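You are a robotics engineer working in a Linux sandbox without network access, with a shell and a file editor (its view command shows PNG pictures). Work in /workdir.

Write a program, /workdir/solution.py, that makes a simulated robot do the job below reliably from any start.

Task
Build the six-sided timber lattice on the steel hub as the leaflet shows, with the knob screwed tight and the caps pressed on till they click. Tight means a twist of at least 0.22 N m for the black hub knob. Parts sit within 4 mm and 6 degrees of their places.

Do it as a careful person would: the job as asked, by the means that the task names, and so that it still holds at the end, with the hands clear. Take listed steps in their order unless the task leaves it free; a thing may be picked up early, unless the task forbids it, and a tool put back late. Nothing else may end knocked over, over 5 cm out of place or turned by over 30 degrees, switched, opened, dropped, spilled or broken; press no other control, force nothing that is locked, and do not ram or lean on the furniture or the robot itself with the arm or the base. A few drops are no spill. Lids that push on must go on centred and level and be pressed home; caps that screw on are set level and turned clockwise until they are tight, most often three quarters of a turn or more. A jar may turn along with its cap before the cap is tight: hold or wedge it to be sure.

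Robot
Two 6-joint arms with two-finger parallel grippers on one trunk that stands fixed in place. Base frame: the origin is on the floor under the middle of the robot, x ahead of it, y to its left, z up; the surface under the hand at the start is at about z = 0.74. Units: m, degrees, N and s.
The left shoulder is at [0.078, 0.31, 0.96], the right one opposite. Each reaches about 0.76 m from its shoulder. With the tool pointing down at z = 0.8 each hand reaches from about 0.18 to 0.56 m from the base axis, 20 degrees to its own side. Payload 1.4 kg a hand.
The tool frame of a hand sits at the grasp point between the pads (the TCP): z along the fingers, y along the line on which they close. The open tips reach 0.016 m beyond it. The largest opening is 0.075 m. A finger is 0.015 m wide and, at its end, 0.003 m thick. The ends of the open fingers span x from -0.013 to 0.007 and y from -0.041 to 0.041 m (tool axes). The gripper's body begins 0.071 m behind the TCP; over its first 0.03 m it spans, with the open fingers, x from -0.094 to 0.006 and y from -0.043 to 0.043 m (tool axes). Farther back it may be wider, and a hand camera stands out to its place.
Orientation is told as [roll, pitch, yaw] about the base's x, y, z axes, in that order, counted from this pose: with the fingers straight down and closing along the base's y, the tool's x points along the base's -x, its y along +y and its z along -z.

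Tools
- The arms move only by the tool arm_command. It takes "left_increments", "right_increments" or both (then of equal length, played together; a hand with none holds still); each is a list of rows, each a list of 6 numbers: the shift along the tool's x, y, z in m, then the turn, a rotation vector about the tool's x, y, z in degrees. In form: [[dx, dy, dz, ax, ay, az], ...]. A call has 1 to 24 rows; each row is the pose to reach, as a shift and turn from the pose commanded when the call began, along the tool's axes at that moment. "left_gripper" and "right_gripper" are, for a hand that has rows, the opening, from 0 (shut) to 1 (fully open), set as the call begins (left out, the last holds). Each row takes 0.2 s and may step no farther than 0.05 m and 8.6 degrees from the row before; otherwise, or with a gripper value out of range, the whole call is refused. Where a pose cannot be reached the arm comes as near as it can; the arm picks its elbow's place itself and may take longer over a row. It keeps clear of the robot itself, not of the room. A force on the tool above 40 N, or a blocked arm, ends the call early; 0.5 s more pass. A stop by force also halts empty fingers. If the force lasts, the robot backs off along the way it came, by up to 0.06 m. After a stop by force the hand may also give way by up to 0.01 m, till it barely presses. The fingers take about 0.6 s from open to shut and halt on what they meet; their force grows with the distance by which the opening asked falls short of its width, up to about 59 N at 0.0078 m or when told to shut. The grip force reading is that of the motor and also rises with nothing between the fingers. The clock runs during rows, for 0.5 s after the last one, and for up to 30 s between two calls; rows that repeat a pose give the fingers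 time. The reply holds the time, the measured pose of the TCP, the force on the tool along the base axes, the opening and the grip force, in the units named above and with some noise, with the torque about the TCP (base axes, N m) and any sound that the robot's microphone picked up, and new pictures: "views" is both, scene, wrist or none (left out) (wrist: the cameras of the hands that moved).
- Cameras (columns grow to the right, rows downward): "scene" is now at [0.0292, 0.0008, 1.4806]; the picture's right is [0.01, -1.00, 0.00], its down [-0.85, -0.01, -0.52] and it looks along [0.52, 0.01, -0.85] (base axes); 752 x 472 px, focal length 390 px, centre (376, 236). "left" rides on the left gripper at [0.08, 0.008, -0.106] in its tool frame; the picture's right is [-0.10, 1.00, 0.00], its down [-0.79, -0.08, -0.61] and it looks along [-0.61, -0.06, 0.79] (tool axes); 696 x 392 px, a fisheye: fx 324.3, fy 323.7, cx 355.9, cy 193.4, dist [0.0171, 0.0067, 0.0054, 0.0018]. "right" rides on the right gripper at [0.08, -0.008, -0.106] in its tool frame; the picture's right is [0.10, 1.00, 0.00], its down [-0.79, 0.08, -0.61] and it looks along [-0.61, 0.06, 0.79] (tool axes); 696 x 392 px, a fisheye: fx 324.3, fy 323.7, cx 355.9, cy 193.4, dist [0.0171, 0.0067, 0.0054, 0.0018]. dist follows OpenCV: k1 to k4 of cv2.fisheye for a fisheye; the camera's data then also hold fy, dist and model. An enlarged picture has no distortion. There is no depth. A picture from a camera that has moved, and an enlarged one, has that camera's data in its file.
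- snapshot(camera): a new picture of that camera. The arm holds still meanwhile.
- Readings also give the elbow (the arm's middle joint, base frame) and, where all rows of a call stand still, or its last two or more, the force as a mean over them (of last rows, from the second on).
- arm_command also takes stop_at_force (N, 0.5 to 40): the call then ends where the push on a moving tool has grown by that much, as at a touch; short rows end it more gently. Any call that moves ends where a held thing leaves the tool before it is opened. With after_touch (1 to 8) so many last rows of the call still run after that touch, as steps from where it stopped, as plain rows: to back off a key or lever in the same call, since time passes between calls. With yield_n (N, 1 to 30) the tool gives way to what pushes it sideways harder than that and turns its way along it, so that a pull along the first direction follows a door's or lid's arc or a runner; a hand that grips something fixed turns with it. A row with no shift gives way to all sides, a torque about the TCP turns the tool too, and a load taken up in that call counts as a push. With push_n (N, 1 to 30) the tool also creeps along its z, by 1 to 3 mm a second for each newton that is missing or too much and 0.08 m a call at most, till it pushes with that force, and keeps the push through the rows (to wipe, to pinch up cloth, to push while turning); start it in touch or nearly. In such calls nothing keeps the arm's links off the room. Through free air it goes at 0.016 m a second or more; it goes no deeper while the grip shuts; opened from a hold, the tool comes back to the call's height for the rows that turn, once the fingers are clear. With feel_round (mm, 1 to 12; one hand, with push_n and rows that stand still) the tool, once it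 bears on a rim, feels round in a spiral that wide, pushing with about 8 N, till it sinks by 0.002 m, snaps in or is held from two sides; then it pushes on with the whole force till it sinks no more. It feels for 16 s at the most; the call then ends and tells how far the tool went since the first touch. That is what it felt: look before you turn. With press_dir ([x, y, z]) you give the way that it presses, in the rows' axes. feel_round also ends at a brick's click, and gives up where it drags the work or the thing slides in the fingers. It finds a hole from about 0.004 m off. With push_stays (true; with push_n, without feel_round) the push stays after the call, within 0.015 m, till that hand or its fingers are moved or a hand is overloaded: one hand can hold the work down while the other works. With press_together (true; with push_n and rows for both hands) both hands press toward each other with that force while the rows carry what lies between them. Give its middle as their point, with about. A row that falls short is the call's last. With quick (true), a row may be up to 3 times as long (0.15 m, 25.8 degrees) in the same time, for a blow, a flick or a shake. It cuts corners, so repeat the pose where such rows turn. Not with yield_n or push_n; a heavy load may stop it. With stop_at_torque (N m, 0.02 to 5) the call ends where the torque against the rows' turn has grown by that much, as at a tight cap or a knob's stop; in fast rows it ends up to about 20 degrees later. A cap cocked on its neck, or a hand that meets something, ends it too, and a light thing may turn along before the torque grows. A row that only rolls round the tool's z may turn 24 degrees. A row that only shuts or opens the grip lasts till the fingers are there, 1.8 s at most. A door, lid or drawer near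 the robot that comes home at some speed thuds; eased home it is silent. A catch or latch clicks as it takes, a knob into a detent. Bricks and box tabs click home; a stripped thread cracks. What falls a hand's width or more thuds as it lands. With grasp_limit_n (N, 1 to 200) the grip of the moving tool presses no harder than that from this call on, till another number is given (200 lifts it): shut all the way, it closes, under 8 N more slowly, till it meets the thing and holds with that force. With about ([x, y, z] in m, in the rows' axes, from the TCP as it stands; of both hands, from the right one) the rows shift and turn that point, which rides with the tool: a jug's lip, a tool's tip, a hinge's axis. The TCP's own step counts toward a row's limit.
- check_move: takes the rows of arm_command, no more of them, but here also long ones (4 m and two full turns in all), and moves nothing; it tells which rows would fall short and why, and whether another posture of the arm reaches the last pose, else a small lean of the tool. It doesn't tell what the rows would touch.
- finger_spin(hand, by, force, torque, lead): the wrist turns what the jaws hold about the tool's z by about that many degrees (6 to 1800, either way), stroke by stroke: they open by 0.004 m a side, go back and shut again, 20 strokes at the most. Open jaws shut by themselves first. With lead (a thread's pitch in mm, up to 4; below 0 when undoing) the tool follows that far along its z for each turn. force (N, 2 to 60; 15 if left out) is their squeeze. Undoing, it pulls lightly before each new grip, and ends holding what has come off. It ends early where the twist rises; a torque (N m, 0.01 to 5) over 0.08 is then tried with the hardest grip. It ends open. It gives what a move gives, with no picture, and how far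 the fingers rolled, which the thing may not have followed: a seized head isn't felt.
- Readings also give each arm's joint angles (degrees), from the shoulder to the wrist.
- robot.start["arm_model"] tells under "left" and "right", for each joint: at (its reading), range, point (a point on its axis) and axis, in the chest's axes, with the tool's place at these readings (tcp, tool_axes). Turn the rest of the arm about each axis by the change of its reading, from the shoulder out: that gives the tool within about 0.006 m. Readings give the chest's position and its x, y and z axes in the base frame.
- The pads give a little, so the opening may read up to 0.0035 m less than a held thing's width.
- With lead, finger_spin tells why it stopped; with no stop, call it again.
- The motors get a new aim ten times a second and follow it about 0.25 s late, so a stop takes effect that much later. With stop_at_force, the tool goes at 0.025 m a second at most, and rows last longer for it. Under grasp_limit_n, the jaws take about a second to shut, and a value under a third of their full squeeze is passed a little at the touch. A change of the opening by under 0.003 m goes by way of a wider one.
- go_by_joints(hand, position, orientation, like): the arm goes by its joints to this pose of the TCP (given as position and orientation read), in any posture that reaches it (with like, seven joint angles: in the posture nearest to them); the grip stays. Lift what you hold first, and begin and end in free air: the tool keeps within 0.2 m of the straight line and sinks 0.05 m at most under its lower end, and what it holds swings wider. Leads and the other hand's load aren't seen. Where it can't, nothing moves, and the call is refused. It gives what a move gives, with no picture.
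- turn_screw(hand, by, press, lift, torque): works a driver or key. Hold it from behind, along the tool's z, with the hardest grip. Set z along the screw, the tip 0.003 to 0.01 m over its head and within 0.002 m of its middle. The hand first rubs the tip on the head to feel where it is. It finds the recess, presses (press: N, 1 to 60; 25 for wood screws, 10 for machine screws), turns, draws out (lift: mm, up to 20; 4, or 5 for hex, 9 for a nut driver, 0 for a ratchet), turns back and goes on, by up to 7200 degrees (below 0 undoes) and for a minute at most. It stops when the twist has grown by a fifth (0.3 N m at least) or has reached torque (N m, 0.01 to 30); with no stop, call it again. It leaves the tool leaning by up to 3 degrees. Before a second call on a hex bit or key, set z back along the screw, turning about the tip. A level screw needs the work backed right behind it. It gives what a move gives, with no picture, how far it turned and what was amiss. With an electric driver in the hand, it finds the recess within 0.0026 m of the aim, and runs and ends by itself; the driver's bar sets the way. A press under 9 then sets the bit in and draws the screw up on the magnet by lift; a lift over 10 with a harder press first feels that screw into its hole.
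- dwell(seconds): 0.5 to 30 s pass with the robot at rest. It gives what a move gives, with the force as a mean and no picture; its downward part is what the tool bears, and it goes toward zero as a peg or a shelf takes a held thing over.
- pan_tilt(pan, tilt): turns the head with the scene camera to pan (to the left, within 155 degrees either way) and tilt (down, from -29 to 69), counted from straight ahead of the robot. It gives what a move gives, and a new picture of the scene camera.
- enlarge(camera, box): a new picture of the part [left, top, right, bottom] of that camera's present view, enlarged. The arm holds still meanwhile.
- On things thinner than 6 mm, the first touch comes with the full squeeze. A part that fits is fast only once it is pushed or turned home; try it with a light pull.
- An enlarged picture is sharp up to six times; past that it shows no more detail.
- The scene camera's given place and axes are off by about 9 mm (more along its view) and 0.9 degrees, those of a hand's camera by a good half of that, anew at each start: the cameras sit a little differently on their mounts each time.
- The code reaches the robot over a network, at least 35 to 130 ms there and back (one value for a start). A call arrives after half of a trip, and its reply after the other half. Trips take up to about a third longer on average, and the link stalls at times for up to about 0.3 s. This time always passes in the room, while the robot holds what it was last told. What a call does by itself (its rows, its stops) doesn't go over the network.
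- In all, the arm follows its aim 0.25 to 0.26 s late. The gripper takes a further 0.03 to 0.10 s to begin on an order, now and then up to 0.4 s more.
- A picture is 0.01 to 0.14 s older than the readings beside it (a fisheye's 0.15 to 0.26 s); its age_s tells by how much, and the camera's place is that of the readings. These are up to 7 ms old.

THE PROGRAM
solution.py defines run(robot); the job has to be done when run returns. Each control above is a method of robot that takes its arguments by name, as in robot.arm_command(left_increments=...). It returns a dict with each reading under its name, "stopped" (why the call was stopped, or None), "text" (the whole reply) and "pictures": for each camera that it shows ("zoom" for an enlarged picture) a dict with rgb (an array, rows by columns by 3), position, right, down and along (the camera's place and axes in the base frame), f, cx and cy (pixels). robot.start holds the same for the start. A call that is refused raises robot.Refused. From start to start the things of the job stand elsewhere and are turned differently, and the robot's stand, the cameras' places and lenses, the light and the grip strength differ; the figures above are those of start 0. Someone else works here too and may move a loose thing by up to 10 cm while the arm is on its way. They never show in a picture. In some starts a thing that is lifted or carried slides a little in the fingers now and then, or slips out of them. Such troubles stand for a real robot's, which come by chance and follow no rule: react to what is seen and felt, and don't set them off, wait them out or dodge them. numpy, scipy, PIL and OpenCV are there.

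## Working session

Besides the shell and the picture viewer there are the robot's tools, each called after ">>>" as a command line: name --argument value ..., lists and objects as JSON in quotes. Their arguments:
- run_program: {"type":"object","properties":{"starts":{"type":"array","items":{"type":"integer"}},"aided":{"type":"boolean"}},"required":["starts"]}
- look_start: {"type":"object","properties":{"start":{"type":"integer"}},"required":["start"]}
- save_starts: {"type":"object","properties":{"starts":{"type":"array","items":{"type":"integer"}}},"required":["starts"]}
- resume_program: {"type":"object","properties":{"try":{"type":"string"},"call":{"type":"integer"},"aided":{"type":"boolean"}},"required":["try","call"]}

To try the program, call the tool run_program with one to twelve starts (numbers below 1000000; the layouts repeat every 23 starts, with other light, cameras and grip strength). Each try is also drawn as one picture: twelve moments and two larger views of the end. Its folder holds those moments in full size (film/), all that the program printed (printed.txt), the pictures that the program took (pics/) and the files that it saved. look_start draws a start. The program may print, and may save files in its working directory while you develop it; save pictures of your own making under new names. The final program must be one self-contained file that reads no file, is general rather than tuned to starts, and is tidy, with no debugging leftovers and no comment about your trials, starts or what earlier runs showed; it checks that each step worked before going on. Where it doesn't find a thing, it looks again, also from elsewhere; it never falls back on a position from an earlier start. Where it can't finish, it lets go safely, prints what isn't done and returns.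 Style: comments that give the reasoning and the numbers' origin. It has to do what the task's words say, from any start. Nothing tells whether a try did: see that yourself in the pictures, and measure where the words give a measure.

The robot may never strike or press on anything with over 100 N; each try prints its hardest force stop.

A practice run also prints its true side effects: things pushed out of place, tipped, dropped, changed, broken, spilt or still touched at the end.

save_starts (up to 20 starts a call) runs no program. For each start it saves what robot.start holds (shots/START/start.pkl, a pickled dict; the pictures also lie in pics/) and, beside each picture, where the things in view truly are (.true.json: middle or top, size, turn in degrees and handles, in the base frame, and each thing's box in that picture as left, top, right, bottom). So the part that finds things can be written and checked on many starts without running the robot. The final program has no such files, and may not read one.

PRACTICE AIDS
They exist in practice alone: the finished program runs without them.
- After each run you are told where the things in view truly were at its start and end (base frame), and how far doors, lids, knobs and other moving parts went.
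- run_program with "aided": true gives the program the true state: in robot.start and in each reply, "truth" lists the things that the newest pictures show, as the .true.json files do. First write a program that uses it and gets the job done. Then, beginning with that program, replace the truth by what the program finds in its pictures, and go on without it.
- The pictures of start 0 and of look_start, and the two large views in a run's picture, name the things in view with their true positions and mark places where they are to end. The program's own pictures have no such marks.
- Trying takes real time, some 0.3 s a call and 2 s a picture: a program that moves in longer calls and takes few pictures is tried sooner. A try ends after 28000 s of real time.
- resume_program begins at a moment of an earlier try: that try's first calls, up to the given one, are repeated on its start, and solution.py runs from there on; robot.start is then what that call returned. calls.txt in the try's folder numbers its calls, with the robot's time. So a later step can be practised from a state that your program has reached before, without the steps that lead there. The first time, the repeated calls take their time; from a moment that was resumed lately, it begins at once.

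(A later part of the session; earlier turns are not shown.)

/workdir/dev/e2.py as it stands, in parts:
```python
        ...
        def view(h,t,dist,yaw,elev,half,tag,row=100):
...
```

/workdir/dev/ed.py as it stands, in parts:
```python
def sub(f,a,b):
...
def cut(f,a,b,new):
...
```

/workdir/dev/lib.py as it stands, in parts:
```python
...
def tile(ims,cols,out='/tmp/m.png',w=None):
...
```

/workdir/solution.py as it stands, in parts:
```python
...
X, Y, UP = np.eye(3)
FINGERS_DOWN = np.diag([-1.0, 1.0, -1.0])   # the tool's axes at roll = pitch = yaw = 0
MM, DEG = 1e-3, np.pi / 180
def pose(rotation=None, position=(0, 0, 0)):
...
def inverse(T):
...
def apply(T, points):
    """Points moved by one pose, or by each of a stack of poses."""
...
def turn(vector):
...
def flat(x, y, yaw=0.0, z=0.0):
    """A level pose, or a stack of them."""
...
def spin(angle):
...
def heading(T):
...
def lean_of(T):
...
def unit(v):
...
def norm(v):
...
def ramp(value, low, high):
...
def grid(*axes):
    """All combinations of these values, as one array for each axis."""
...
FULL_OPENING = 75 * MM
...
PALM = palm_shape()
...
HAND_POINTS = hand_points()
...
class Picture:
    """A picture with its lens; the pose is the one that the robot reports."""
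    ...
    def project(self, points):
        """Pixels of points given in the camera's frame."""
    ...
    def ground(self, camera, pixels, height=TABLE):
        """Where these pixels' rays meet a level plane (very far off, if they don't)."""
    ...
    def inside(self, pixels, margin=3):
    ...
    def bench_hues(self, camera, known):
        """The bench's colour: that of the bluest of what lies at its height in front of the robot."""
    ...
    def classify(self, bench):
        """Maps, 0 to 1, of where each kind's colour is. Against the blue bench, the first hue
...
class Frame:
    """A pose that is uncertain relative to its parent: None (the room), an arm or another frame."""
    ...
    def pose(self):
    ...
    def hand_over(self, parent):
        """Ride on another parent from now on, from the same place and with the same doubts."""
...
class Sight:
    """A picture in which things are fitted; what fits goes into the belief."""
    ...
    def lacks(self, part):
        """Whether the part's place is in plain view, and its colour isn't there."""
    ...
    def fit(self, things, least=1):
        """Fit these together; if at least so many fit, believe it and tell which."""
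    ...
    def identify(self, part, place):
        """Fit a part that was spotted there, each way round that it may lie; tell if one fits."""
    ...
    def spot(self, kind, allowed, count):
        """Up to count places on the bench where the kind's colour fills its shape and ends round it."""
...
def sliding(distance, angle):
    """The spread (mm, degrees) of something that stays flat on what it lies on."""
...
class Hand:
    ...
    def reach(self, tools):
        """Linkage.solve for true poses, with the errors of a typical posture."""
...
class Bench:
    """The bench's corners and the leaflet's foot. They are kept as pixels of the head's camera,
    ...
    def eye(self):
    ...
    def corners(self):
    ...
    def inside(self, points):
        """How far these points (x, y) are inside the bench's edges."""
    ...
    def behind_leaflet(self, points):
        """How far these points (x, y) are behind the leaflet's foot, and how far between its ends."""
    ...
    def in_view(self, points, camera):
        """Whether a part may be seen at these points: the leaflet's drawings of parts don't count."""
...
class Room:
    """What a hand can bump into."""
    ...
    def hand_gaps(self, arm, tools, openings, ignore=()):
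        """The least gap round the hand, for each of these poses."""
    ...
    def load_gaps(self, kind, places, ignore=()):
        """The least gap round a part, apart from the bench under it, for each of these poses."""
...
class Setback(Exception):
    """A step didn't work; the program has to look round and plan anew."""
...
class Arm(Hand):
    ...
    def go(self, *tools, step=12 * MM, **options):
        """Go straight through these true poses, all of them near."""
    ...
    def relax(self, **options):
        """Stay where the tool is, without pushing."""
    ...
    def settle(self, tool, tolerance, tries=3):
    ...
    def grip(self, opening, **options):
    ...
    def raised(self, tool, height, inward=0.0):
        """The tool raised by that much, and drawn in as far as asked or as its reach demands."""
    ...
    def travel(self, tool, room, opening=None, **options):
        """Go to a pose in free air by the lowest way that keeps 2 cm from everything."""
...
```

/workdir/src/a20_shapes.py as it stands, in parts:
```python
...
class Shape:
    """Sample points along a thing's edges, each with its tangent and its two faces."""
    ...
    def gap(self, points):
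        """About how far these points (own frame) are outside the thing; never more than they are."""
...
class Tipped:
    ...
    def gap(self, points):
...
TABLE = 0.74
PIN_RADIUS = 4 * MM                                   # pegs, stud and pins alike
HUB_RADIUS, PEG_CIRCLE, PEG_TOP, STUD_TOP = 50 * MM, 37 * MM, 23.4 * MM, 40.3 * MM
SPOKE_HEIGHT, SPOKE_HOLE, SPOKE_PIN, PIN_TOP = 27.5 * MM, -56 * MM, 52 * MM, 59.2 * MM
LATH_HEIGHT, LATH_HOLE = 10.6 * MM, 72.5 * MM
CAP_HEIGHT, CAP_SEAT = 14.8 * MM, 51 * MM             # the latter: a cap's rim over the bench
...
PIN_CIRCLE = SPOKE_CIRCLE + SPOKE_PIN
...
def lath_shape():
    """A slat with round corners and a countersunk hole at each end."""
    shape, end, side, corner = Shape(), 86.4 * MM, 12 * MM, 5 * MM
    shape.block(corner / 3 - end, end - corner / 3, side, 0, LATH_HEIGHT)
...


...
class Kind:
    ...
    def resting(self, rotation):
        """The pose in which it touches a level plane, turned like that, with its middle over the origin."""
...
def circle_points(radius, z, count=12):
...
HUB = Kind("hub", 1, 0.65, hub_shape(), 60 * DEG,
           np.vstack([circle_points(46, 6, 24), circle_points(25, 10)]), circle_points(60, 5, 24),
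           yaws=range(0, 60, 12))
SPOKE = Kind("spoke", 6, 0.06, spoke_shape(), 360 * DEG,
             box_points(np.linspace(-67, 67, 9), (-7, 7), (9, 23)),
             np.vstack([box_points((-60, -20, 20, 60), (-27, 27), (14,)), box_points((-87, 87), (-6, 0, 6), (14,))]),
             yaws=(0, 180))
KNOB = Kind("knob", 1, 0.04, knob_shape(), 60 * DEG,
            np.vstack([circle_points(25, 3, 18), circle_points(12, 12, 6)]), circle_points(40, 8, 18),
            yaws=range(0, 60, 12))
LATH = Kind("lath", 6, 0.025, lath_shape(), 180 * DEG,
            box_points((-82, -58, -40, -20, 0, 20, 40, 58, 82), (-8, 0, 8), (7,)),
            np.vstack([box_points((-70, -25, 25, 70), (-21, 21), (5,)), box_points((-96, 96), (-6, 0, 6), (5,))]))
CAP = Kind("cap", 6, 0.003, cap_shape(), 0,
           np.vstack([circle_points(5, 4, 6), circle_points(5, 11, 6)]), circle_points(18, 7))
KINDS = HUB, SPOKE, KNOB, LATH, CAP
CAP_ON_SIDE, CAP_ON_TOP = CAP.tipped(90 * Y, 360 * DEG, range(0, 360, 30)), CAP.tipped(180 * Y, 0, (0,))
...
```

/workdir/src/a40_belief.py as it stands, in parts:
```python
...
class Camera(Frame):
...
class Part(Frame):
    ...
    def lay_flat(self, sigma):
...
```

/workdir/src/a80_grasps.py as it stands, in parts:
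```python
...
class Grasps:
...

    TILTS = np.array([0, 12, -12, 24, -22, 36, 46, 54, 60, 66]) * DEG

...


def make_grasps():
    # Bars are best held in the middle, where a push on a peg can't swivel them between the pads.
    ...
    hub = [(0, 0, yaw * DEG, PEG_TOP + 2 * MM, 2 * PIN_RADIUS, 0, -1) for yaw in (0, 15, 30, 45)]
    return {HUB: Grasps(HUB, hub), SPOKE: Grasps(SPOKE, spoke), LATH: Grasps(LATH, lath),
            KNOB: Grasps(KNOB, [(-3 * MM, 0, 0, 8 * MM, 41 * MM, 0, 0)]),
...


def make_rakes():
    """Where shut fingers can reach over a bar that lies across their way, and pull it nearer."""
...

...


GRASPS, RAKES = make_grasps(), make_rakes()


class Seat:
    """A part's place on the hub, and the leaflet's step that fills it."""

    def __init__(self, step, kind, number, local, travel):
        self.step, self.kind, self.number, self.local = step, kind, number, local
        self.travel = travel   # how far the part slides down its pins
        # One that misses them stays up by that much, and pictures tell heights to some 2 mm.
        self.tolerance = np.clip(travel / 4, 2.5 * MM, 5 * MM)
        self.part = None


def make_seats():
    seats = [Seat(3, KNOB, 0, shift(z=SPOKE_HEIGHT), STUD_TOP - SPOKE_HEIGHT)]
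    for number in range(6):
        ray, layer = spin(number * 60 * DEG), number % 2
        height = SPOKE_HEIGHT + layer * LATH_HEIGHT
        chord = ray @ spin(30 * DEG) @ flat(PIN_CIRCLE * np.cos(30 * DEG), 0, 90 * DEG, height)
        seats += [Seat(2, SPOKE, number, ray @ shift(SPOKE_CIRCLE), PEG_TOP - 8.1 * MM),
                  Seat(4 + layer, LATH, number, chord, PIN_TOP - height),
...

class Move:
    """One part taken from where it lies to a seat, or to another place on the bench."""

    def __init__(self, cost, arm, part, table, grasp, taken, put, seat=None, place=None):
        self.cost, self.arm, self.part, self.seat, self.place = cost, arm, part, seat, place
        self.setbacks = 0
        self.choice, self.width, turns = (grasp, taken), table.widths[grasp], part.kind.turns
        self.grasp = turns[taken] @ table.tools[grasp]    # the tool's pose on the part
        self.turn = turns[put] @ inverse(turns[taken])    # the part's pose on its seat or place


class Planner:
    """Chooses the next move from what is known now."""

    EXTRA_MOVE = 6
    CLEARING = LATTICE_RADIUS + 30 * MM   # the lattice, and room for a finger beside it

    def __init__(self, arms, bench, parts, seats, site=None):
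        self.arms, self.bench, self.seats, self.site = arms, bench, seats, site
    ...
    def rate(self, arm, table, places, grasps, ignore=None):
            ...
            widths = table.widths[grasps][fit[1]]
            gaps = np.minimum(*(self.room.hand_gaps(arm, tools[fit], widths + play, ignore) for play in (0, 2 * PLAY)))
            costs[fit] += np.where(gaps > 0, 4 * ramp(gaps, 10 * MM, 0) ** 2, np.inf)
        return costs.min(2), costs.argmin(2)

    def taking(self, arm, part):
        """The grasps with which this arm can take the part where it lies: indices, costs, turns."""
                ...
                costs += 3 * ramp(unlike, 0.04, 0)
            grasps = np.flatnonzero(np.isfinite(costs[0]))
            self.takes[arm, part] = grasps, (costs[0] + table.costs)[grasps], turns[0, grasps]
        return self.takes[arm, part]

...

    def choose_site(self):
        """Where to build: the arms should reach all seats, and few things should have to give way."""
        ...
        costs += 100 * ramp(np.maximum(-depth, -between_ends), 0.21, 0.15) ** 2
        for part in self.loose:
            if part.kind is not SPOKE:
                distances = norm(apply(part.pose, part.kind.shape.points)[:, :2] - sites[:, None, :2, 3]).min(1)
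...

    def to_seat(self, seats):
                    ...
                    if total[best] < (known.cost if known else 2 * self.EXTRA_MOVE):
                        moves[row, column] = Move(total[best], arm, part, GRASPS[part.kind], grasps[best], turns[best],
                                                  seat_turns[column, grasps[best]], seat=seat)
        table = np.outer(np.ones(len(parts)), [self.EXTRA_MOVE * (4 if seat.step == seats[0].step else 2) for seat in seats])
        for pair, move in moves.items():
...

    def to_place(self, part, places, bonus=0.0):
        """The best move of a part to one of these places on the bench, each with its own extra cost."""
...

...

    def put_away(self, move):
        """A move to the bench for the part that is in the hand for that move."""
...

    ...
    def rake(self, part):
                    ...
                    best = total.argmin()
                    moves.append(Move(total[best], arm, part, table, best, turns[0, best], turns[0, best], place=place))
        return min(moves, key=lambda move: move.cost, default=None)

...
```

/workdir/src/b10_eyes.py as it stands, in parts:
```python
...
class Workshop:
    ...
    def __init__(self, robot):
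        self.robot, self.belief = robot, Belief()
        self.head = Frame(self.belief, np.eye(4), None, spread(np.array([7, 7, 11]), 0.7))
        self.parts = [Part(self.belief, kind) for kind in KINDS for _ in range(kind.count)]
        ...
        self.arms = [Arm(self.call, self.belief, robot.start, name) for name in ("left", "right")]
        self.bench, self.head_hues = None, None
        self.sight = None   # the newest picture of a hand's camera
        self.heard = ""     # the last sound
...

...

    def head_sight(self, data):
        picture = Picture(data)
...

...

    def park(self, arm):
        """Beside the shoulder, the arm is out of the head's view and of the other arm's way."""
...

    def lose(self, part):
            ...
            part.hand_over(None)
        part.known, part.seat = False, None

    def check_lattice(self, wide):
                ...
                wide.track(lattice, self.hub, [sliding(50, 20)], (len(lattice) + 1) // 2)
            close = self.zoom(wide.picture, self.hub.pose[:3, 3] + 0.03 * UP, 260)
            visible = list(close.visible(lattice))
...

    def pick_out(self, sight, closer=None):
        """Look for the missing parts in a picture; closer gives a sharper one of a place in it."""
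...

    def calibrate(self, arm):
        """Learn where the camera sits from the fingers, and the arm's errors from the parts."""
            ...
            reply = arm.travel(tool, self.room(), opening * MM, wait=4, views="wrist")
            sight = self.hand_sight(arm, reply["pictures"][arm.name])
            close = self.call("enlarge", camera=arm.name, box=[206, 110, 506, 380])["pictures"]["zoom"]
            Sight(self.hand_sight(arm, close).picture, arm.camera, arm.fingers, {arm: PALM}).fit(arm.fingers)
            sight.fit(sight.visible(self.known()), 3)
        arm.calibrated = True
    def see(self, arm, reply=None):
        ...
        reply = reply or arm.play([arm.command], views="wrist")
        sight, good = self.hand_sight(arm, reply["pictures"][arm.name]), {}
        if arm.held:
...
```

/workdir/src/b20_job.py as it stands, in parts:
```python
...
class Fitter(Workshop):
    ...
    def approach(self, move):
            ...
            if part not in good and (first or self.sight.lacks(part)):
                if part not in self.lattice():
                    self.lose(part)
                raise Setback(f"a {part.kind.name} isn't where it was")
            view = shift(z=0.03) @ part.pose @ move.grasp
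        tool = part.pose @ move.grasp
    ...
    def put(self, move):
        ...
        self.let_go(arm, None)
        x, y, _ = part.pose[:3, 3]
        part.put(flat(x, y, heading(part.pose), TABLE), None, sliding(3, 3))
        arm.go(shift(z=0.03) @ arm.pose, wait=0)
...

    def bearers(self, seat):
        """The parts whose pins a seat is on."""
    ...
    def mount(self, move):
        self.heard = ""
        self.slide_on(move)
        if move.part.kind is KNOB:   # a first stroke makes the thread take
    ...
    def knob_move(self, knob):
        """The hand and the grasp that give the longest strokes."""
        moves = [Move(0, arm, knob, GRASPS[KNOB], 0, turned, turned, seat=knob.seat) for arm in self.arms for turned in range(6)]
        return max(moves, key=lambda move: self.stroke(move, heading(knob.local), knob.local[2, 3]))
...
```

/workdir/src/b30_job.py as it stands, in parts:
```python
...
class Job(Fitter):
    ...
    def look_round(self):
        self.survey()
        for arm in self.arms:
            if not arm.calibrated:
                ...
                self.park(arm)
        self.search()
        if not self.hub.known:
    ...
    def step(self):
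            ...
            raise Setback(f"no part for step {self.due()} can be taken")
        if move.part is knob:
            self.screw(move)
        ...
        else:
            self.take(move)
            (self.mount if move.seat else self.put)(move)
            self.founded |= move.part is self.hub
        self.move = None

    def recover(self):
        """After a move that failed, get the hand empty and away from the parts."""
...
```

```bash
cd /workdir; cat > /tmp/e4.py <<'E'
from ed import *
f='src/a80_grasps.py'
cut(f,'''    TILTS = np.array''','''def make_grasps''','''    TILTS = np.array([0, 12, -12, 24, -22, -30, 36, 46, 54, 60, 66]) * DEG

    def __init__(self, kind, grips):
        """A grip is x, y, yaw, floor, width, cost, and the most tilt at which it can seat the part."""
        self.kind, rows = kind, []
        for (x, y, yaw, floor, width, cost, steepest), tilt in itertools.product(grips, self.TILTS):
            tool = grasp_pose(x, y, yaw, tilt, floor)
            if kind.shape.gap(self.hand(tool, width)).min() > 0.5 * MM and self.clears_bench(tool, width):
                rows.append((tool, width, cost + (tilt / (30 * DEG)) ** 2, abs(tilt) <= steepest))
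        self.tools, self.widths, self.costs, self.seating = map(np.array, zip(*rows))

    @staticmethod
    def hand(tool, width):
        return apply(tool, HAND_POINTS[:, :3] + np.outer(HAND_POINTS[:, 3] * (width + PLAY), Y))

    def clears_bench(self, tool, width):
        return (self.hand(tool, width)[:, 2] > np.where(HAND_POINTS[:, 2] < -20 * MM, 8 * MM, 0.5 * MM)).all()

    def rolled(self, least):
        """The same grasps of a tipped part after a roll about the closing line, by at least so many
        degrees toward upright: set down like that, it falls onto its next side. Costs are extra."""
        table, kind = copy.copy(self), self.kind
        table.tools, table.costs = self.tools.copy(), np.full(len(self.tools), np.inf)
        for (k, tool), roll, way in itertools.product(enumerate(self.tools), (58, 66, 76, 82, 90), (-1, 1)):
            landing = kind.resting(turn(way * roll * DEG * tool[:3, 1]))
            gain = (lean_of(kind.tipping) - lean_of(landing @ kind.tipping)) / DEG
            if gain > max(roll, least) - 1 and self.clears_bench(landing @ tool, self.widths[k]):
                table.tools[k], table.costs[k] = landing @ tool, (90 - roll) / 5
        return table


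''')
cut(f,'''    return {HUB: Grasps(HUB, hub)''','''def make_rakes''','''    grips = {HUB: hub, SPOKE: spoke, LATH: lath, KNOB: [(-3 * MM, 0, 0, 8 * MM, 41 * MM, 0, 0)],
             CAP: [(0, 0, 0, 2.5 * MM, 19 * MM, 0, 40 * DEG)], CAP_ON_TOP: [(0, 0, 0, 3 * MM, 19 * MM, 0, -1)],
             CAP_ON_SIDE: [(2 * MM, 0, yaw * DEG, 3 * MM, 19 * MM, 0, -1) for yaw in (0, 180)]
             + [(0, 0, yaw * DEG, 4 * MM, CAP_HEIGHT, 1, -1) for yaw in (90, 270)]}
    for kind in SPOKES_ON_SIDE:
        pin, body = apply(kind.tipping, [(SPOKE_PIN, 0, 48 * MM), (0, 0, SPOKE_HEIGHT / 2)])[:, :2]
        grips[kind] = ([(*pin, yaw * DEG, 4 * MM, 2 * PIN_RADIUS, 0, -1) for yaw in (90, 270)]
                       + [(x * MM, body[1], yaw, 6 * MM, SPOKE_HEIGHT, 0, -1) for x in (-25, 0, 25) for yaw in (0, np.pi)])
    return {kind: Grasps(kind, listed) for kind, listed in grips.items()}


''')
sub(f,'''GRASPS, RAKES = make_grasps(), make_rakes()
''','''GRASPS, RAKES = make_grasps(), make_rakes()
# A cap falls back upright from a lean of 50 degrees and a spoke from 35; a cap has a chamfer on
# which it may stay at 66 degrees from upside down.
ROLLED = {kind: GRASPS[kind].rolled(least)
          for kind, least in ((CAP_ON_SIDE, 58), (CAP_ON_TOP, 76), *((kind, 76) for kind in SPOKES_ON_SIDE))}


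def shoved(part, blades, lengths):
    """Where a part slides to when laths are moved from these places along their y by these lengths.
    Pushed off its middle, a thing turns as if its friction lay at its mean radius."""
    points, places = part.kind.shape.points, np.linalg.inv(blades) @ part.pose
    radius, rows = norm(points[:, :2]).mean(), np.arange(len(blades))
    for share in np.linspace(0, 1, 25):
        x, y, _ = np.moveaxis(apply(places, points), -1, 0)
        depths = (share * lengths + LATH_SIDE)[:, None] - y
        depths *= (abs(x) < LATH_END) & (depths < LATH_SIDE)
        lever = (x[rows, depths.argmax(1)] - places[:, 0, 3]) / radius
        ahead = np.maximum(depths.max(1), 0) / (1 + lever ** 2)
        places = flat(places[:, 0, 3], places[:, 1, 3] + ahead, heading(places) + ahead * lever / radius, places[:, 2, 3])
    return blades @ places
''')
cut(f,'''class Move:''','''class Planner:''','''class Move:
    """One thing done with one part: the action is the name of the Fitter's method for it."""

    def __init__(self, action, cost, arm, part, table, grasp, taken, put=None, seat=None, place=None):
        self.action, self.cost, self.arm, self.part = action, cost, arm, part
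        self.seat, self.place = seat, place
        self.push = None   # of a sweep: the part to push, the lath's first place, its shift, the outcome
        self.setbacks = 0
        self.choice, self.width = (grasp, taken), table.widths[grasp]
        self.grasp = part.kind.turns[taken] @ table.tools[grasp]               # the tool's pose on the part
        self.turn = np.eye(4) if put is None else put @ inverse(self.grasp)    # the part's pose on its seat or place


def cheapest(moves):
    return min(filter(None, moves), key=lambda move: move.cost, default=None)


''')
sub(f,'''            gaps = np.minimum(*(self.room.hand_gaps(arm, tools[fit], widths + play, ignore) for play in (0, 2 * PLAY)))
''','''            gaps = np.min([self.room.hand_gaps(arm, shift(z=lift) @ tools[fit], widths + play, ignore)
                           for play, lift in ((0, 0), (2 * PLAY, 0), (2 * PLAY, 0.02))], 0)
''')
sub(f,'''    def taking(self, arm, part):''','''    def caught(self, part, places):
        """Whether something over these places would keep the part from being lifted."""
        gaps = np.array([self.room.load_gaps(part.kind, shift(z=z) @ places, [part]) for z in np.arange(6) * 8 * MM])
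        return gaps.min(0) < np.minimum(gaps[0], 0) - 2 * MM

    def taking(self, arm, part):''')
sub(f,'''grasps = np.flatnonzero(np.isfinite(costs[0]))
            self.takes''','''grasps = np.flatnonzero(np.isfinite(costs[0]) & ~self.caught(part, part.pose[None]))
            self.takes''')
cut(f,'''    def choose_site''','''        for part in self.loose:
            if part.kind is not SPOKE''','''    def nearest_site(self):
        """All pins must be over the bench when their caps are pressed on, and clear of the robot's plate."""
        return max(self.bench.corners()[:, 0].min() + PIN_CIRCLE, 0.37)

    def cramped(self, sites):
        """The cost of these sites' nearness to the bench's edge and to the leaflet."""
        depth, between_ends = self.bench.behind_leaflet(sites[:, :2, 3])
        return 100 * (ramp(self.nearest_site() - sites[:, 0, 3], 0.001, 0.02) + ramp(np.maximum(-depth, -between_ends), 0.21, 0.15) ** 2)

    def choose_site(self):
        """Where to build: the arms should reach all seats, and few things should have to give way."""
        xs = self.nearest_site() + np.arange(0, 0.07, 0.015)
        sites = np.concatenate([[self.hub.pose], flat(*grid(xs, np.arange(-0.12, 0.121, 0.02), np.arange(0, 60, 10) * DEG), TABLE)])
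        costs = self.EXTRA_MOVE * (np.arange(len(sites)) > 0) + self.cramped(sites)
''')
sub(f,'''                        moves[row, column] = Move(total[best], arm, part, GRASPS[part.kind], grasps[best], turns[best],
                                                  seat_turns[column, grasps[best]], seat=seat)
''','''                        put = part.kind.turns[seat_turns[column, grasps[best]]] @ GRASPS[part.kind].tools[grasps[best]]
                        moves[row, column] = Move("mount", total[best], arm, part, GRASPS[part.kind], grasps[best], turns[best],
                                                  put, seat=seat)
''')
cut(f,'''    def to_place(self''','''    def put_away''','''    def to_place(self, part, places, bonus=0.0, rolled=None):
        """The best move of a part to one of these places on the bench, each with its own extra cost."""
        table, extra, moves = GRASPS[part.kind], bonus + np.zeros(len(places)), []
        puts = rolled or table
        for arm in self.arms:
            grasps, costs, turns = self.taking(arm, part)
            costs = costs + (rolled.costs[grasps] if rolled else 0)
            keep = np.argsort(costs)[:min(24, np.isfinite(costs).sum())]
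            if not len(keep) or not len(places):
                continue
            grasps, costs, turns = grasps[keep], costs[keep], turns[keep]
            hopeful = np.argsort(extra + (costs + self.rate(arm, puts, places, grasps)[0]).min(1))[:12]
            put_costs, put_turns = self.rate(arm, puts, places[hopeful], grasps, [part])
            total = extra[hopeful, None] + costs + put_costs
            row, column = np.unravel_index(total.argmin(), total.shape)
            if np.isfinite(total[row, column]):
                put = part.kind.turns[put_turns[row, column]] @ puts.tools[grasps[column]]
                moves.append(Move("shift", total[row, column], arm, part, table, grasps[column], turns[column], put,
                                  place=places[hopeful[row]]))
        return cheapest(moves)

    def prospects(self, kind, places, wishes, ignore=None):
        """For each place and wish, the least cost of taking a part from there for that wish.
        The wishes are given as what they cost with each arm (first axis) and grasp (last axis)."""
        result = np.full((len(places), wishes.shape[1]), 3.0 * self.EXTRA_MOVE)
        for arm, costs in zip(self.arms, wishes):
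            grasps = np.flatnonzero(costs.min(0) < self.EXTRA_MOVE)
            if len(grasps) and len(places):
                taking = self.rate(arm, GRASPS[kind], places, grasps, ignore)[0]
                result = np.minimum(result, (taking[:, None] + costs[:, grasps]).min(2))
        return result

    def on_bench(self, kind, places):
        """Whether these places are well on the bench, and in the head's view."""
        points = apply(places, kind.shape.points)[..., :2]
        return (self.bench.inside(points).min(1) > 15 * MM) & self.bench.in_view(places[:, :2, 3], self.bench.eye())

    def aside(self, part, must=None, shun=None):
        """A move to a free place outside the lattice's, from where the part can go straight to most
        seats of its kind, and surely fulfil the wish must. Around shun, a tool's pose, there has to
        be room for the hand. A tipped part is rolled toward upright, or else put where it can be."""
        kind, random = part.kind, np.random.default_rng(len(self.loose) + len(part.snags))
        places = flat(*random.uniform((0.22, -0.65, 0), (0.65, 0.65, 2 * np.pi), (2500, 3)).T, TABLE)
        outside = norm(apply(places, kind.shape.points)[..., :2] - self.site[:2, 3]).min(1) > self.CLEARING + 8 * MM
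        places = places[outside & self.on_bench(kind, places)]
        gaps = self.room.load_gaps(kind, places, [part])
        places, gaps = places[gaps > 12 * MM][:400], gaps[gaps > 12 * MM][:400]
        seats = [seat for seat in self.seats if seat.kind is kind.upright and seat.part is None]
        costs = self.prospects(kind.upright, places, self.seating(seats)[0] + GRASPS[kind.upright].costs).mean(1)
        costs += 4 * ramp(gaps, Room.FAR, 12 * MM) + 3 * norm(places[:, :2, 3] - part.pose[:2, 3])
        if shun is not None:
            costs += 20 * ramp(norm(places[:, :2, 3] - shun[:2, 3]), 0.3, 0.2)
        if kind in ROLLED:
            move = self.to_place(part, places, costs, ROLLED[kind])
            if move:
                return move
            must = np.tile(ROLLED[kind].costs, (2, 1))
        if must is not None and np.isfinite(must.min()):
            # What is in the hand's way takes long to work out, so that is done for the likeliest places only.
            wish = must[:, None] - must.min()
            prospects = self.prospects(kind, places, wish)[:, 0] + 2
            likely = np.argsort(costs + 3 * prospects)[:40]
            prospects[likely] = self.prospects(kind, places[likely], wish, [part])[:, 0]
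            costs += 3 * prospects
        return self.to_place(part, places, costs)

''')
cut(f,'''                    moves.append(Move(total[best], arm, part, table, best, turns[0, best], turns[0, best], place=place))''',None,
'''                    moves.append(Move("rake", total[best], arm, part, table, best, turns[0, best], place=place))
        return cheapest(moves)

    def beyond(self, part):
        """Whether no hand could take the part but at full stretch, even with the other loose ones gone."""
        table = GRASPS[part.kind]
        return all(norm(part.pose[:2, 3] - arm.linkage.base[:2]) > 0.5 for arm in self.arms) and all(
            self.rate(arm, table, part.pose[None], np.arange(len(table.tools)), self.loose)[0].min() > 7 for arm in self.arms)

    def leeway(self, kind, places):
        """The most room, in degrees, that an arm's joints have at any grasp of a part in these places."""
        tools = (places[:, None, None] @ kind.turns[:, None] @ GRASPS[kind].tools).reshape(-1, 4, 4)
        return np.max([arm.reach(tools)[1].reshape(len(places), -1).max(1) for arm in self.arms], 0) / DEG

    def shoves(self, part):
        """Ways to push a part nearer with a lath's side: its first places, its shifts, the outcomes and their costs."""
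        points, blades = apply(part.pose, part.kind.shape.points), []
        for arm, side, angle, overlap in itertools.product(self.arms, (-1, 1), range(20, 81, 10), (0.03, 0.05, 0.08, 0.11)):
            dx, dy = arm.linkage.base[:2] - part.pose[:2, 3]
            frame = spin(np.arctan2(dy, dx) - (side * angle + 90) * DEG)   # its y is the push; side * x points away from the robot
            x, y, _ = apply(inverse(frame), points).T
            tip = (side * x).min() + overlap
            blades.append(frame @ shift(side * (tip - LATH_END), y[side * x < tip + 0.01].min() - LATH_SIDE - 0.01, TABLE + 2.5 * MM))
        blades = np.array(blades)
        blades = np.repeat(blades[self.room.load_gaps(LATH, blades) > 5 * MM], 3, axis=0)
        lengths = np.resize((0.06, 0.09, 0.12), len(blades))
        ways, ends = lengths[:, None] * blades[:, :3, 1], shoved(part, blades, lengths)
        gains = np.minimum(self.leeway(part.kind, ends), 25) - self.leeway(part.kind, part.pose[None])
        # Other loose parts may be pushed along, but not the laths, one of which goes back to its place.
        soft = [other for other in self.loose if other.kind is not LATH] + [part]
        hard, easy = (np.minimum(self.room.load_gaps(part.kind, ends, ignore), self.room.load_gaps(LATH, shift(*ways.T) @ blades, ignore))
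                      for ignore in (soft, [part]))
        good = (gains > 4) & (hard > 15 * MM) & self.on_bench(part.kind, ends)
        return blades[good], ways[good], ends[good], (4 * (easy < 5 * MM) - gains / 3 + 10 * lengths)[good]

    def sweep(self, part):
        """A push with a lath, held by its end, for a part that is out of reach; or a move of a lath to where it can be taken so."""
        helpers, table = [other for other in self.loose if other.kind is LATH and other is not part], GRASPS[LATH]
        blades, ways, ends, costs = self.shoves(part)
        must, pushes = np.full((2, len(table.tools)), np.inf), {}
        for (k, arm), grasp in itertools.product(enumerate(self.arms), np.flatnonzero(table.tools[:, 0, 3] < -0.04)):
            if len(blades):
                rated, turns = self.rate(arm, table, blades, [grasp], [])
                totals = costs + rated[:, 0]
                for row in np.argsort(totals)[:min(12, np.isfinite(totals).sum())]:
                    blade = blades[row] @ LATH.turns[turns[row, 0]]
                    tools = shift(*np.outer(ways[row], np.linspace(0, 1, 7))) @ blade @ table.tools[grasp]
                    if arm.reach(tools)[1].min() > 2 * DEG and self.room.hand_gaps(arm, tools, table.widths[grasp], [part]).min() > 3 * MM:
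                        must[k, grasp], pushes[arm, grasp] = totals[row], (part, blade, ways[row], ends[row])
                        break
        moves = []
        for (k, arm), helper in itertools.product(enumerate(self.arms), helpers if pushes else ()):
            for grasp, cost, taken in zip(*self.taking(arm, helper)):
                if cost - table.costs[grasp] + must[k, grasp] < must.min() + 2 * self.EXTRA_MOVE:
                    moves.append(Move("sweep", cost + must[k, grasp], arm, helper, table, grasp, taken, place=helper.pose))
                    moves[-1].push = pushes[arm, grasp]
        return cheapest(moves) or cheapest(self.aside(helper, must) for helper in (helpers if pushes else ()))

    def uncover(self, part):
        """A drag of the whole lattice, by its tight knob, off a part that has fallen under it."""
        knob = next(seat.part for seat in self.seats if seat.kind is KNOB)
        if not knob or not self.in_the_way(part):
            return None
        angles, lengths = grid(np.arange(24) * 15 * DEG, (0.02, 0.035, 0.05, 0.07))
        ways, table = np.c_[np.cos(angles), np.sin(angles), 0 * angles] * lengths[:, None], GRASPS[part.kind]
        # Against the lattice, it is as if the part went the other way.
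        passing = [shift(*(-share * ways.T)) @ part.pose for share in np.linspace(0, 1, 6)]
        gaps = np.array([self.room.load_gaps(part.kind, places, self.loose) for places in passing])
        costs = np.min([self.rate(arm, table, passing[-1], np.arange(len(table.tools)), self.loose)[0] + table.costs
                        for arm in self.arms], 0).min(1).clip(0, 50)
        costs += 50 * self.caught(part, passing[-1]) + 10 * (gaps.min(0) < np.minimum(gaps[0], 0) - MM) + 40 * lengths
        best = np.argmin(costs + self.cramped(shift(*ways.T) @ self.site) / 5)
        return cheapest(Move("drag", cost, arm, knob, GRASPS[KNOB], grasp, taken, place=shift(*ways[best]) @ knob.pose)
                        for arm in self.arms for grasp, cost, taken in zip(*self.taking(arm, knob)))

    def next_move(self):
        """The move that is due, or None if the hand can't take any of the parts that are."""
        seats = [seat for seat in self.seats if seat.part is None]
        seats = [seat for seat in seats if seat.kind is seats[0].kind]
        fallen = sorted((part for part in self.loose if part.perched or part.kind in ROLLED), key=lambda part: -part.pose[2, 3])
        if self.hub_in_place():
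            blocking = [part for part in self.loose if self.in_the_way(part) and part.kind is not seats[0].kind]
        else:
            blocking = [part for part in self.loose if self.in_the_way(part) and
                        (part.kind is not SPOKE or self.in_the_way(part, HUB_RADIUS + 15 * MM))]
        for part in fallen + blocking:
            move = self.aside(part) or self.rake(part) or self.make_way(part) or self.uncover(part)
            if move:
                return move
        if not self.hub_in_place():
            return self.to_place(self.hub, self.site[None]) or self.make_way(self.hub)
        # What is out of reach is fetched early, while there are laths to do it with.
        for part in filter(self.beyond, self.loose):
            move = self.rake(part) or self.sweep(part)
            if move:
                return move
        move = self.to_seat(seats)
        if move:
            return move
        parts = [part for part in self.loose if part.kind is seats[0].kind]
        parts = [part for part in parts if self.in_the_way(part)] or parts
        must = self.seating([seat for seat in seats if seat.step == seats[0].step])[0].min(1) + GRASPS[seats[0].kind].costs
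        for way_out in (lambda part: self.aside(part, must), self.rake, self.make_way, self.uncover, self.sweep):
            move = cheapest(map(way_out, parts))
            if move:
                return move
        return None
''')
f='src/a20_shapes.py'
sub(f,'LATH_HEIGHT, LATH_HOLE = 10.6 * MM, 72.5 * MM','LATH_HEIGHT, LATH_HOLE, LATH_END, LATH_SIDE = 10.6 * MM, 72.5 * MM, 86.4 * MM, 12 * MM')
sub(f,'Shape(), 86.4 * MM, 12 * MM, 5 * MM','Shape(), LATH_END, LATH_SIDE, 5 * MM')

f='src/b10_eyes.py'
sub(f,'self.head = Frame(self.belief,','self.head = Camera("scene", self.belief,')
sub(f,'''        self.bench, self.head_hues = None, None
''','''        self.bench, self.random = None, np.random.default_rng(0)
''')
cut(f,'''    def head_sight''','''    def park''','''    def view(self, camera, data):
        picture = Picture(data)
        if camera is self.head:
            camera.anchor = picture.pose
        camera.hues = picture.bench_hues(picture.pose, camera.hues)
        picture.classify(camera.hues)
        return Sight(picture, camera, self.known(), self.screens())

    def enlarged(self, camera, box):
        return self.view(camera, self.call("enlarge", camera=camera.name, box=[int(edge) for edge in box])["pictures"]["zoom"])

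    def zoom(self, sight, points):
        """The same view, enlarged round these points if that shows them much better."""
        size = np.array([sight.picture.width, sight.picture.height])
        pixels = sight.picture.project(apply(inverse(sight.camera.pose), points))
        share = max(1 / 6, (1.5 * np.ptp(pixels, axis=0) / size).max())   # past six times, there is no more detail
        if share > 0.6:
            sight.things = self.known()
            return sight
        half = np.ceil(size * share / 2)
        middle = np.clip(np.rint((pixels.min(0) + pixels.max(0)) / 2), half, size - half)
        return self.enlarged(sight.camera, (*(middle - half), *(middle + half)))

''')
sub(f,'''        part.known, part.seat = False, None
''','''        part.known, part.strayed, part.seat, part.kind = False, True, None, part.kind.upright
''')
sub(f,'''self.zoom(wide.picture, self.hub.pose[:3, 3] + 0.03 * UP, 260)''','''self.zoom(wide, apply(self.hub.pose, circle_points(PIN_CIRCLE, SPOKE_HEIGHT)))''')
cut(f,'''    def pick_out''','''    def calibrate''','''    def pick_out(self, sight):
        """Look for the missing parts in a picture, and tell where their colours show although none fits.
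        Only a hand's camera is near enough to make out a part that lies on top of others."""
        puzzles = []
        for height, kind in itertools.product([TABLE] + [TABLE + 0.026] * (sight.camera is not self.head), KINDS):
            missing = [part for part in self.missing() if part.kind is kind and (part.strayed or height == TABLE)]
            sight.things = self.known()
            places = sight.spot(kind, self.bench.in_view, len(missing) + 2, height) if missing else []
            pixels = [sight.picture.project(apply(inverse(sight.camera.pose), place[:3, 3])) for place in places]
            for place, pixel in zip(places, pixels):
                if missing:
                    # Each fit tells more about the camera, and so about where a pixel lies.
                    place[:2, 3] = sight.picture.ground(sight.camera.pose, pixel, height)[:2]
                    if self.zoom(sight, apply(place, kind.shape.points)).identify(missing[0], place):
                        self.found(missing.pop(0))
                    else:
                        puzzles.append(place[:2, 3])
        return puzzles

    def found(self, part):
        """Tidy up what a fit has told about a part."""
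        seat = next(seat for seat in self.seats if seat.kind is KNOB)
        if part.kind is KNOB and len(self.lattice()) == 7 and norm(part.pose[:2, 3] - self.hub.pose[:2, 3]) < 5 * MM:
            # Its thread may have taken, so it can't be treated as loose.
            part.hand_over(self.hub)
            seat.part, part.seat = part, seat
        elif part.pose[2, 3] != TABLE and not part.perched:
            part.lay_flat(sliding(3, 3))

    def survey(self):
        """Check all parts with the head's camera, and look for those whose places aren't known."""
        for arm in self.arms:
            self.park(arm)
        wide = self.view(self.head, self.call("pan_tilt", pan=0, tilt=58)["pictures"]["scene"])
        self.bench = self.bench or Bench(wide.picture, self.head)
        if self.hub.known:
            self.check_lattice(wide)
        for part in self.known():
            if part not in self.lattice() and wide.lacks(part):
                self.lose(part)
        return self.pick_out(wide)

    def search(self, puzzles):
        """Look for what the head doesn't find with the hands' cameras: where it was last and where
        the head was puzzled, twice and each time from another side, then all over."""
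        places = [part.pose[:2, 3] for part in self.missing() if part.strayed] + puzzles[:3]
        for x, y in 2 * places + [self.hub.pose[:2, 3]] * self.hub.known + [(0.5, 0.35), (0.55, 0.1), (0.55, -0.2), (0.5, -0.5)]:
            if self.missing():
                arm, other = self.arms[::1 if y > self.random.uniform(-0.12, 0.12) else -1]
                self.park(other)
                dx, dy = (x, y) - arm.linkage.base[:2]
                yaw = np.arctan2(dy, dx) + self.random.uniform(-50, 50) * DEG
                tool = flat(x, y, yaw, TABLE) @ shift(-0.05) @ pose(turn(-15 * DEG * Y) @ FINGERS_DOWN)
                with contextlib.suppress(Unreachable):
                    self.see(arm, arm.travel(arm.raised(tool, 0.16), self.room(), FULL_OPENING, wait=3, views="wrist"))
                    self.pick_out(self.sight)

''')
cut(f,'''            sight = self.hand_sight(arm, reply["pictures"][arm.name])
            close''','''            sight.fit(sight.visible''','''            sight = self.view(arm.camera, reply["pictures"][arm.name])
            close = self.enlarged(arm.camera, (206, 110, 506, 380))
            Sight(close.picture, arm.camera, arm.fingers, {arm: PALM}).fit(arm.fingers)
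''')
sub(f,'self.hand_sight(arm, reply["pictures"][arm.name]), {}','self.view(arm.camera, reply["pictures"][arm.name]), {}')

f='src/b20_job.py'
sub(f,'''                if part not in self.lattice():
                    self.lose(part)
                raise Setback(f"a {part.kind.name} isn't where it was")
''','''                if part is not self.hub and not (part.seat and self.tight):
                    self.lose(part)
                    self.pick_out(self.sight)
                raise Setback(f"a {part.kind.name} isn't where it was")
''')
cut(f,'''        x, y, _ = part.pose[:3, 3]
        part.put(flat''','''    def bearers''','''        part.lay_flat(sliding(3, 3))
        arm.go(shift(z=0.03) @ arm.pose, wait=0)
        if part.kind in ROLLED:   # only a look tells which way it has fallen
            self.lose(part)

    def shift(self, move):
        self.take(move)
        self.put(move)

    def push(self, arm, way):
        """Push along the bench, and come clear of what was pushed."""
        arm.go(shift(*way) @ arm.pose, step=8 * MM, free=False)
        back = shift(*(-0.01 * unit(way))) @ arm.pose
        arm.go(back, arm.raised(back, 0.04), wait=0)

    def rake(self, move):
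        way = (move.place[:3, 3] - move.part.pose[:3, 3]) * (1, 1, 0)
        self.approach(move)
        self.lose(move.part)
        self.push(move.arm, way)

    def sweep(self, move):
        """Take a lath, push a far part nearer with it, and put it back."""
        arm, (part, blade, way, outcome) = move.arm, move.push
        before = part.pose[:2, 3]
        self.take(move)
        self.see(arm, arm.travel(arm.raised(blade @ move.grasp, 0.06), self.room(), wait=3, views="wrist"))
        tool = self.tool_for(arm, shift(*(part.pose[:2, 3] - before)) @ blade)
        if not self.possible(arm, tool, arm.opening, [move.part]):
            raise Setback(f"the lath doesn't get behind the {part.kind.name}")
        arm.travel(arm.raised(tool, 0.03), self.room(), wait=0)
        arm.go(tool)
        arm.settle(tool, 2 * MM, 2)
        part.put(outcome, None, sliding(10, 10))
        self.push(arm, way)
        self.put(move)
        self.lose(part)

    def drag(self, move):
        """Slide the whole lattice along the bench by its knob. There is no turn in it that could loosen the knob."""
        arm, way = move.arm, (move.place[:3, 3] - move.part.pose[:3, 3]) * (1, 1, 0)
        self.approach(move)
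        arm.grip(0)
        before = arm.pose
        arm.go(shift(*way) @ before, step=5 * MM, free=False)
        arm.relax()
        self.hub.put(shift(*(arm.pose - before)[:2, 3]) @ self.hub.pose, None, sliding(3, 4))
        arm.grip(move.width + 2 * PLAY)
        self.see(arm, arm.go(arm.raised(arm.pose, 0.07), wait=3, views="wrist"))

''')
sub(f,'''        self.heard = ""
        self.slide_on(move)''','''        self.take(move)
        self.heard = ""
        self.slide_on(move)''')
sub(f,'''Move(0, arm, knob, GRASPS[KNOB], 0, turned, turned, seat=knob.seat)''','''Move("screw", 0, arm, knob, GRASPS[KNOB], 0, turned, seat=knob.seat)''')
f='src/b30_job.py'
sub(f,'''        self.survey()
''','''        puzzles = self.survey()
''')
sub(f,'self.search()','self.search(puzzles)')
cut(f,'''        if move.part is knob:''','''    def recover''','''        known = len(self.known())
        getattr(self, move.action)(move)
        self.founded |= move.part is self.hub
        if len(self.known()) < known or move.action == "drag":
            self.surveyed = None
        self.move = None

''')
E
PYTHONPATH=$PYTHONPATH:dev python3 /tmp/e4.py; sh dev/mk.sh; cd dev; python3 names.py ../solution.py; cat > t1.py <<'E'
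from st import *
for k,g in GRASPS.items(): print(k.name,k.upright is k,len(g.tools))
def tl(T): return round(np.degrees(np.arctan2(-T[2,0],-T[2,2])))
for k,r in ROLLED.items():
    print(k.name,np.round(k.tipping[:3,3]*1e3))
    for a,b,c in zip(GRASPS[k].tools,r.tools,r.costs):
        if np.isfinite(c): print('  ',np.round(a[:3,3]*1e3),tl(a),'->',tl(b),np.round(b[:3,3]*1e3),c)
E
python3 t1.py
```

```text
attrs? ['Refused', '__self__', '_reconstructor', 'as_matrix', 'as_rotvec', 'basename', 'default_rng', 'equations', 'format_exc', 'from_euler', 'from_matrix', 'getrusage', 'ru_maxrss', 'suppress']
unused? ['drag', 'mount', 'persistent_id', 'persistent_load', 'reducer_override', 'rel', 'run', 'screw']
hub True 36
spoke True 484
lath True 88
knob True 8
cap True 8
cap False 8
cap False 32
spoke False 58
spoke False 58
cap [-7.0 -0.0 10.0]
   [ 4.0  0.0 20.0] -12 -> 46 [-7.0 -0.0 21.0] 6.4
   [ 6.0  0.0 20.0] -22 -> 44 [-7.0 -0.0 21.0] 4.8
   [ 7.0  0.0 20.0] -30 -> 46 [-8.0 -0.0 19.0] 2.8
   [ 6.0 -0.0 20.0] 24 -> -34 [-6.0  0.0 23.0] 6.4
   [ 8.0 -0.0 20.0] 36 -> -30 [-6.0  0.0 23.0] 4.8
   [10.0 -0.0 19.0] 46 -> -30 [-7.0  0.0 21.0] 2.8
cap [-0.0 -0.0 15.0]
   [ 5.0  0.0 20.0] -30 -> 46 [-11.0  -0.0  19.0] 2.8
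   [-8.0  0.0 19.0] 46 -> -30 [ 9.0 -0.0 21.0] 2.8
spoke [ -0.0 -16.0  11.0]
   [52.0 34.0 21.0] -12 -> 64 [52.0 -1.0 54.0] 2.8
   [52.0 36.0 21.0] -22 -> 60 [52.0 -5.0 55.0] 1.6
   [52.0 38.0 21.0] -30 -> 60 [ 52.0 -10.0  54.0] 0.0
   [52.0 36.0 21.0] 24 -> -52 [52.0 -1.0 56.0] 2.8
   [52.0 38.0 21.0] 36 -> -46 [52.0 -4.0 57.0] 1.6
   [52.0 40.0 20.0] 46 -> -44 [52.0 -9.0 56.0] 0.0
spoke [-0.0 16.0 11.0]
   [ 52.0 -36.0  21.0] 24 -> -52 [52.0  1.0 56.0] 2.8
   [ 52.0 -38.0  21.0] 36 -> -46 [52.0  4.0 57.0] 1.6
   [ 52.0 -40.0  20.0] 46 -> -44 [52.0  9.0 56.0] 0.0
   [ 52.0 -34.0  21.0] -12 -> 64 [52.0  1.0 54.0] 2.8
   [ 52.0 -36.0  21.0] -22 -> 60 [52.0  5.0 55.0] 1.6
   [ 52.0 -38.0  21.0] -30 -> 60 [52.0 10.0 54.0] 0.0
```

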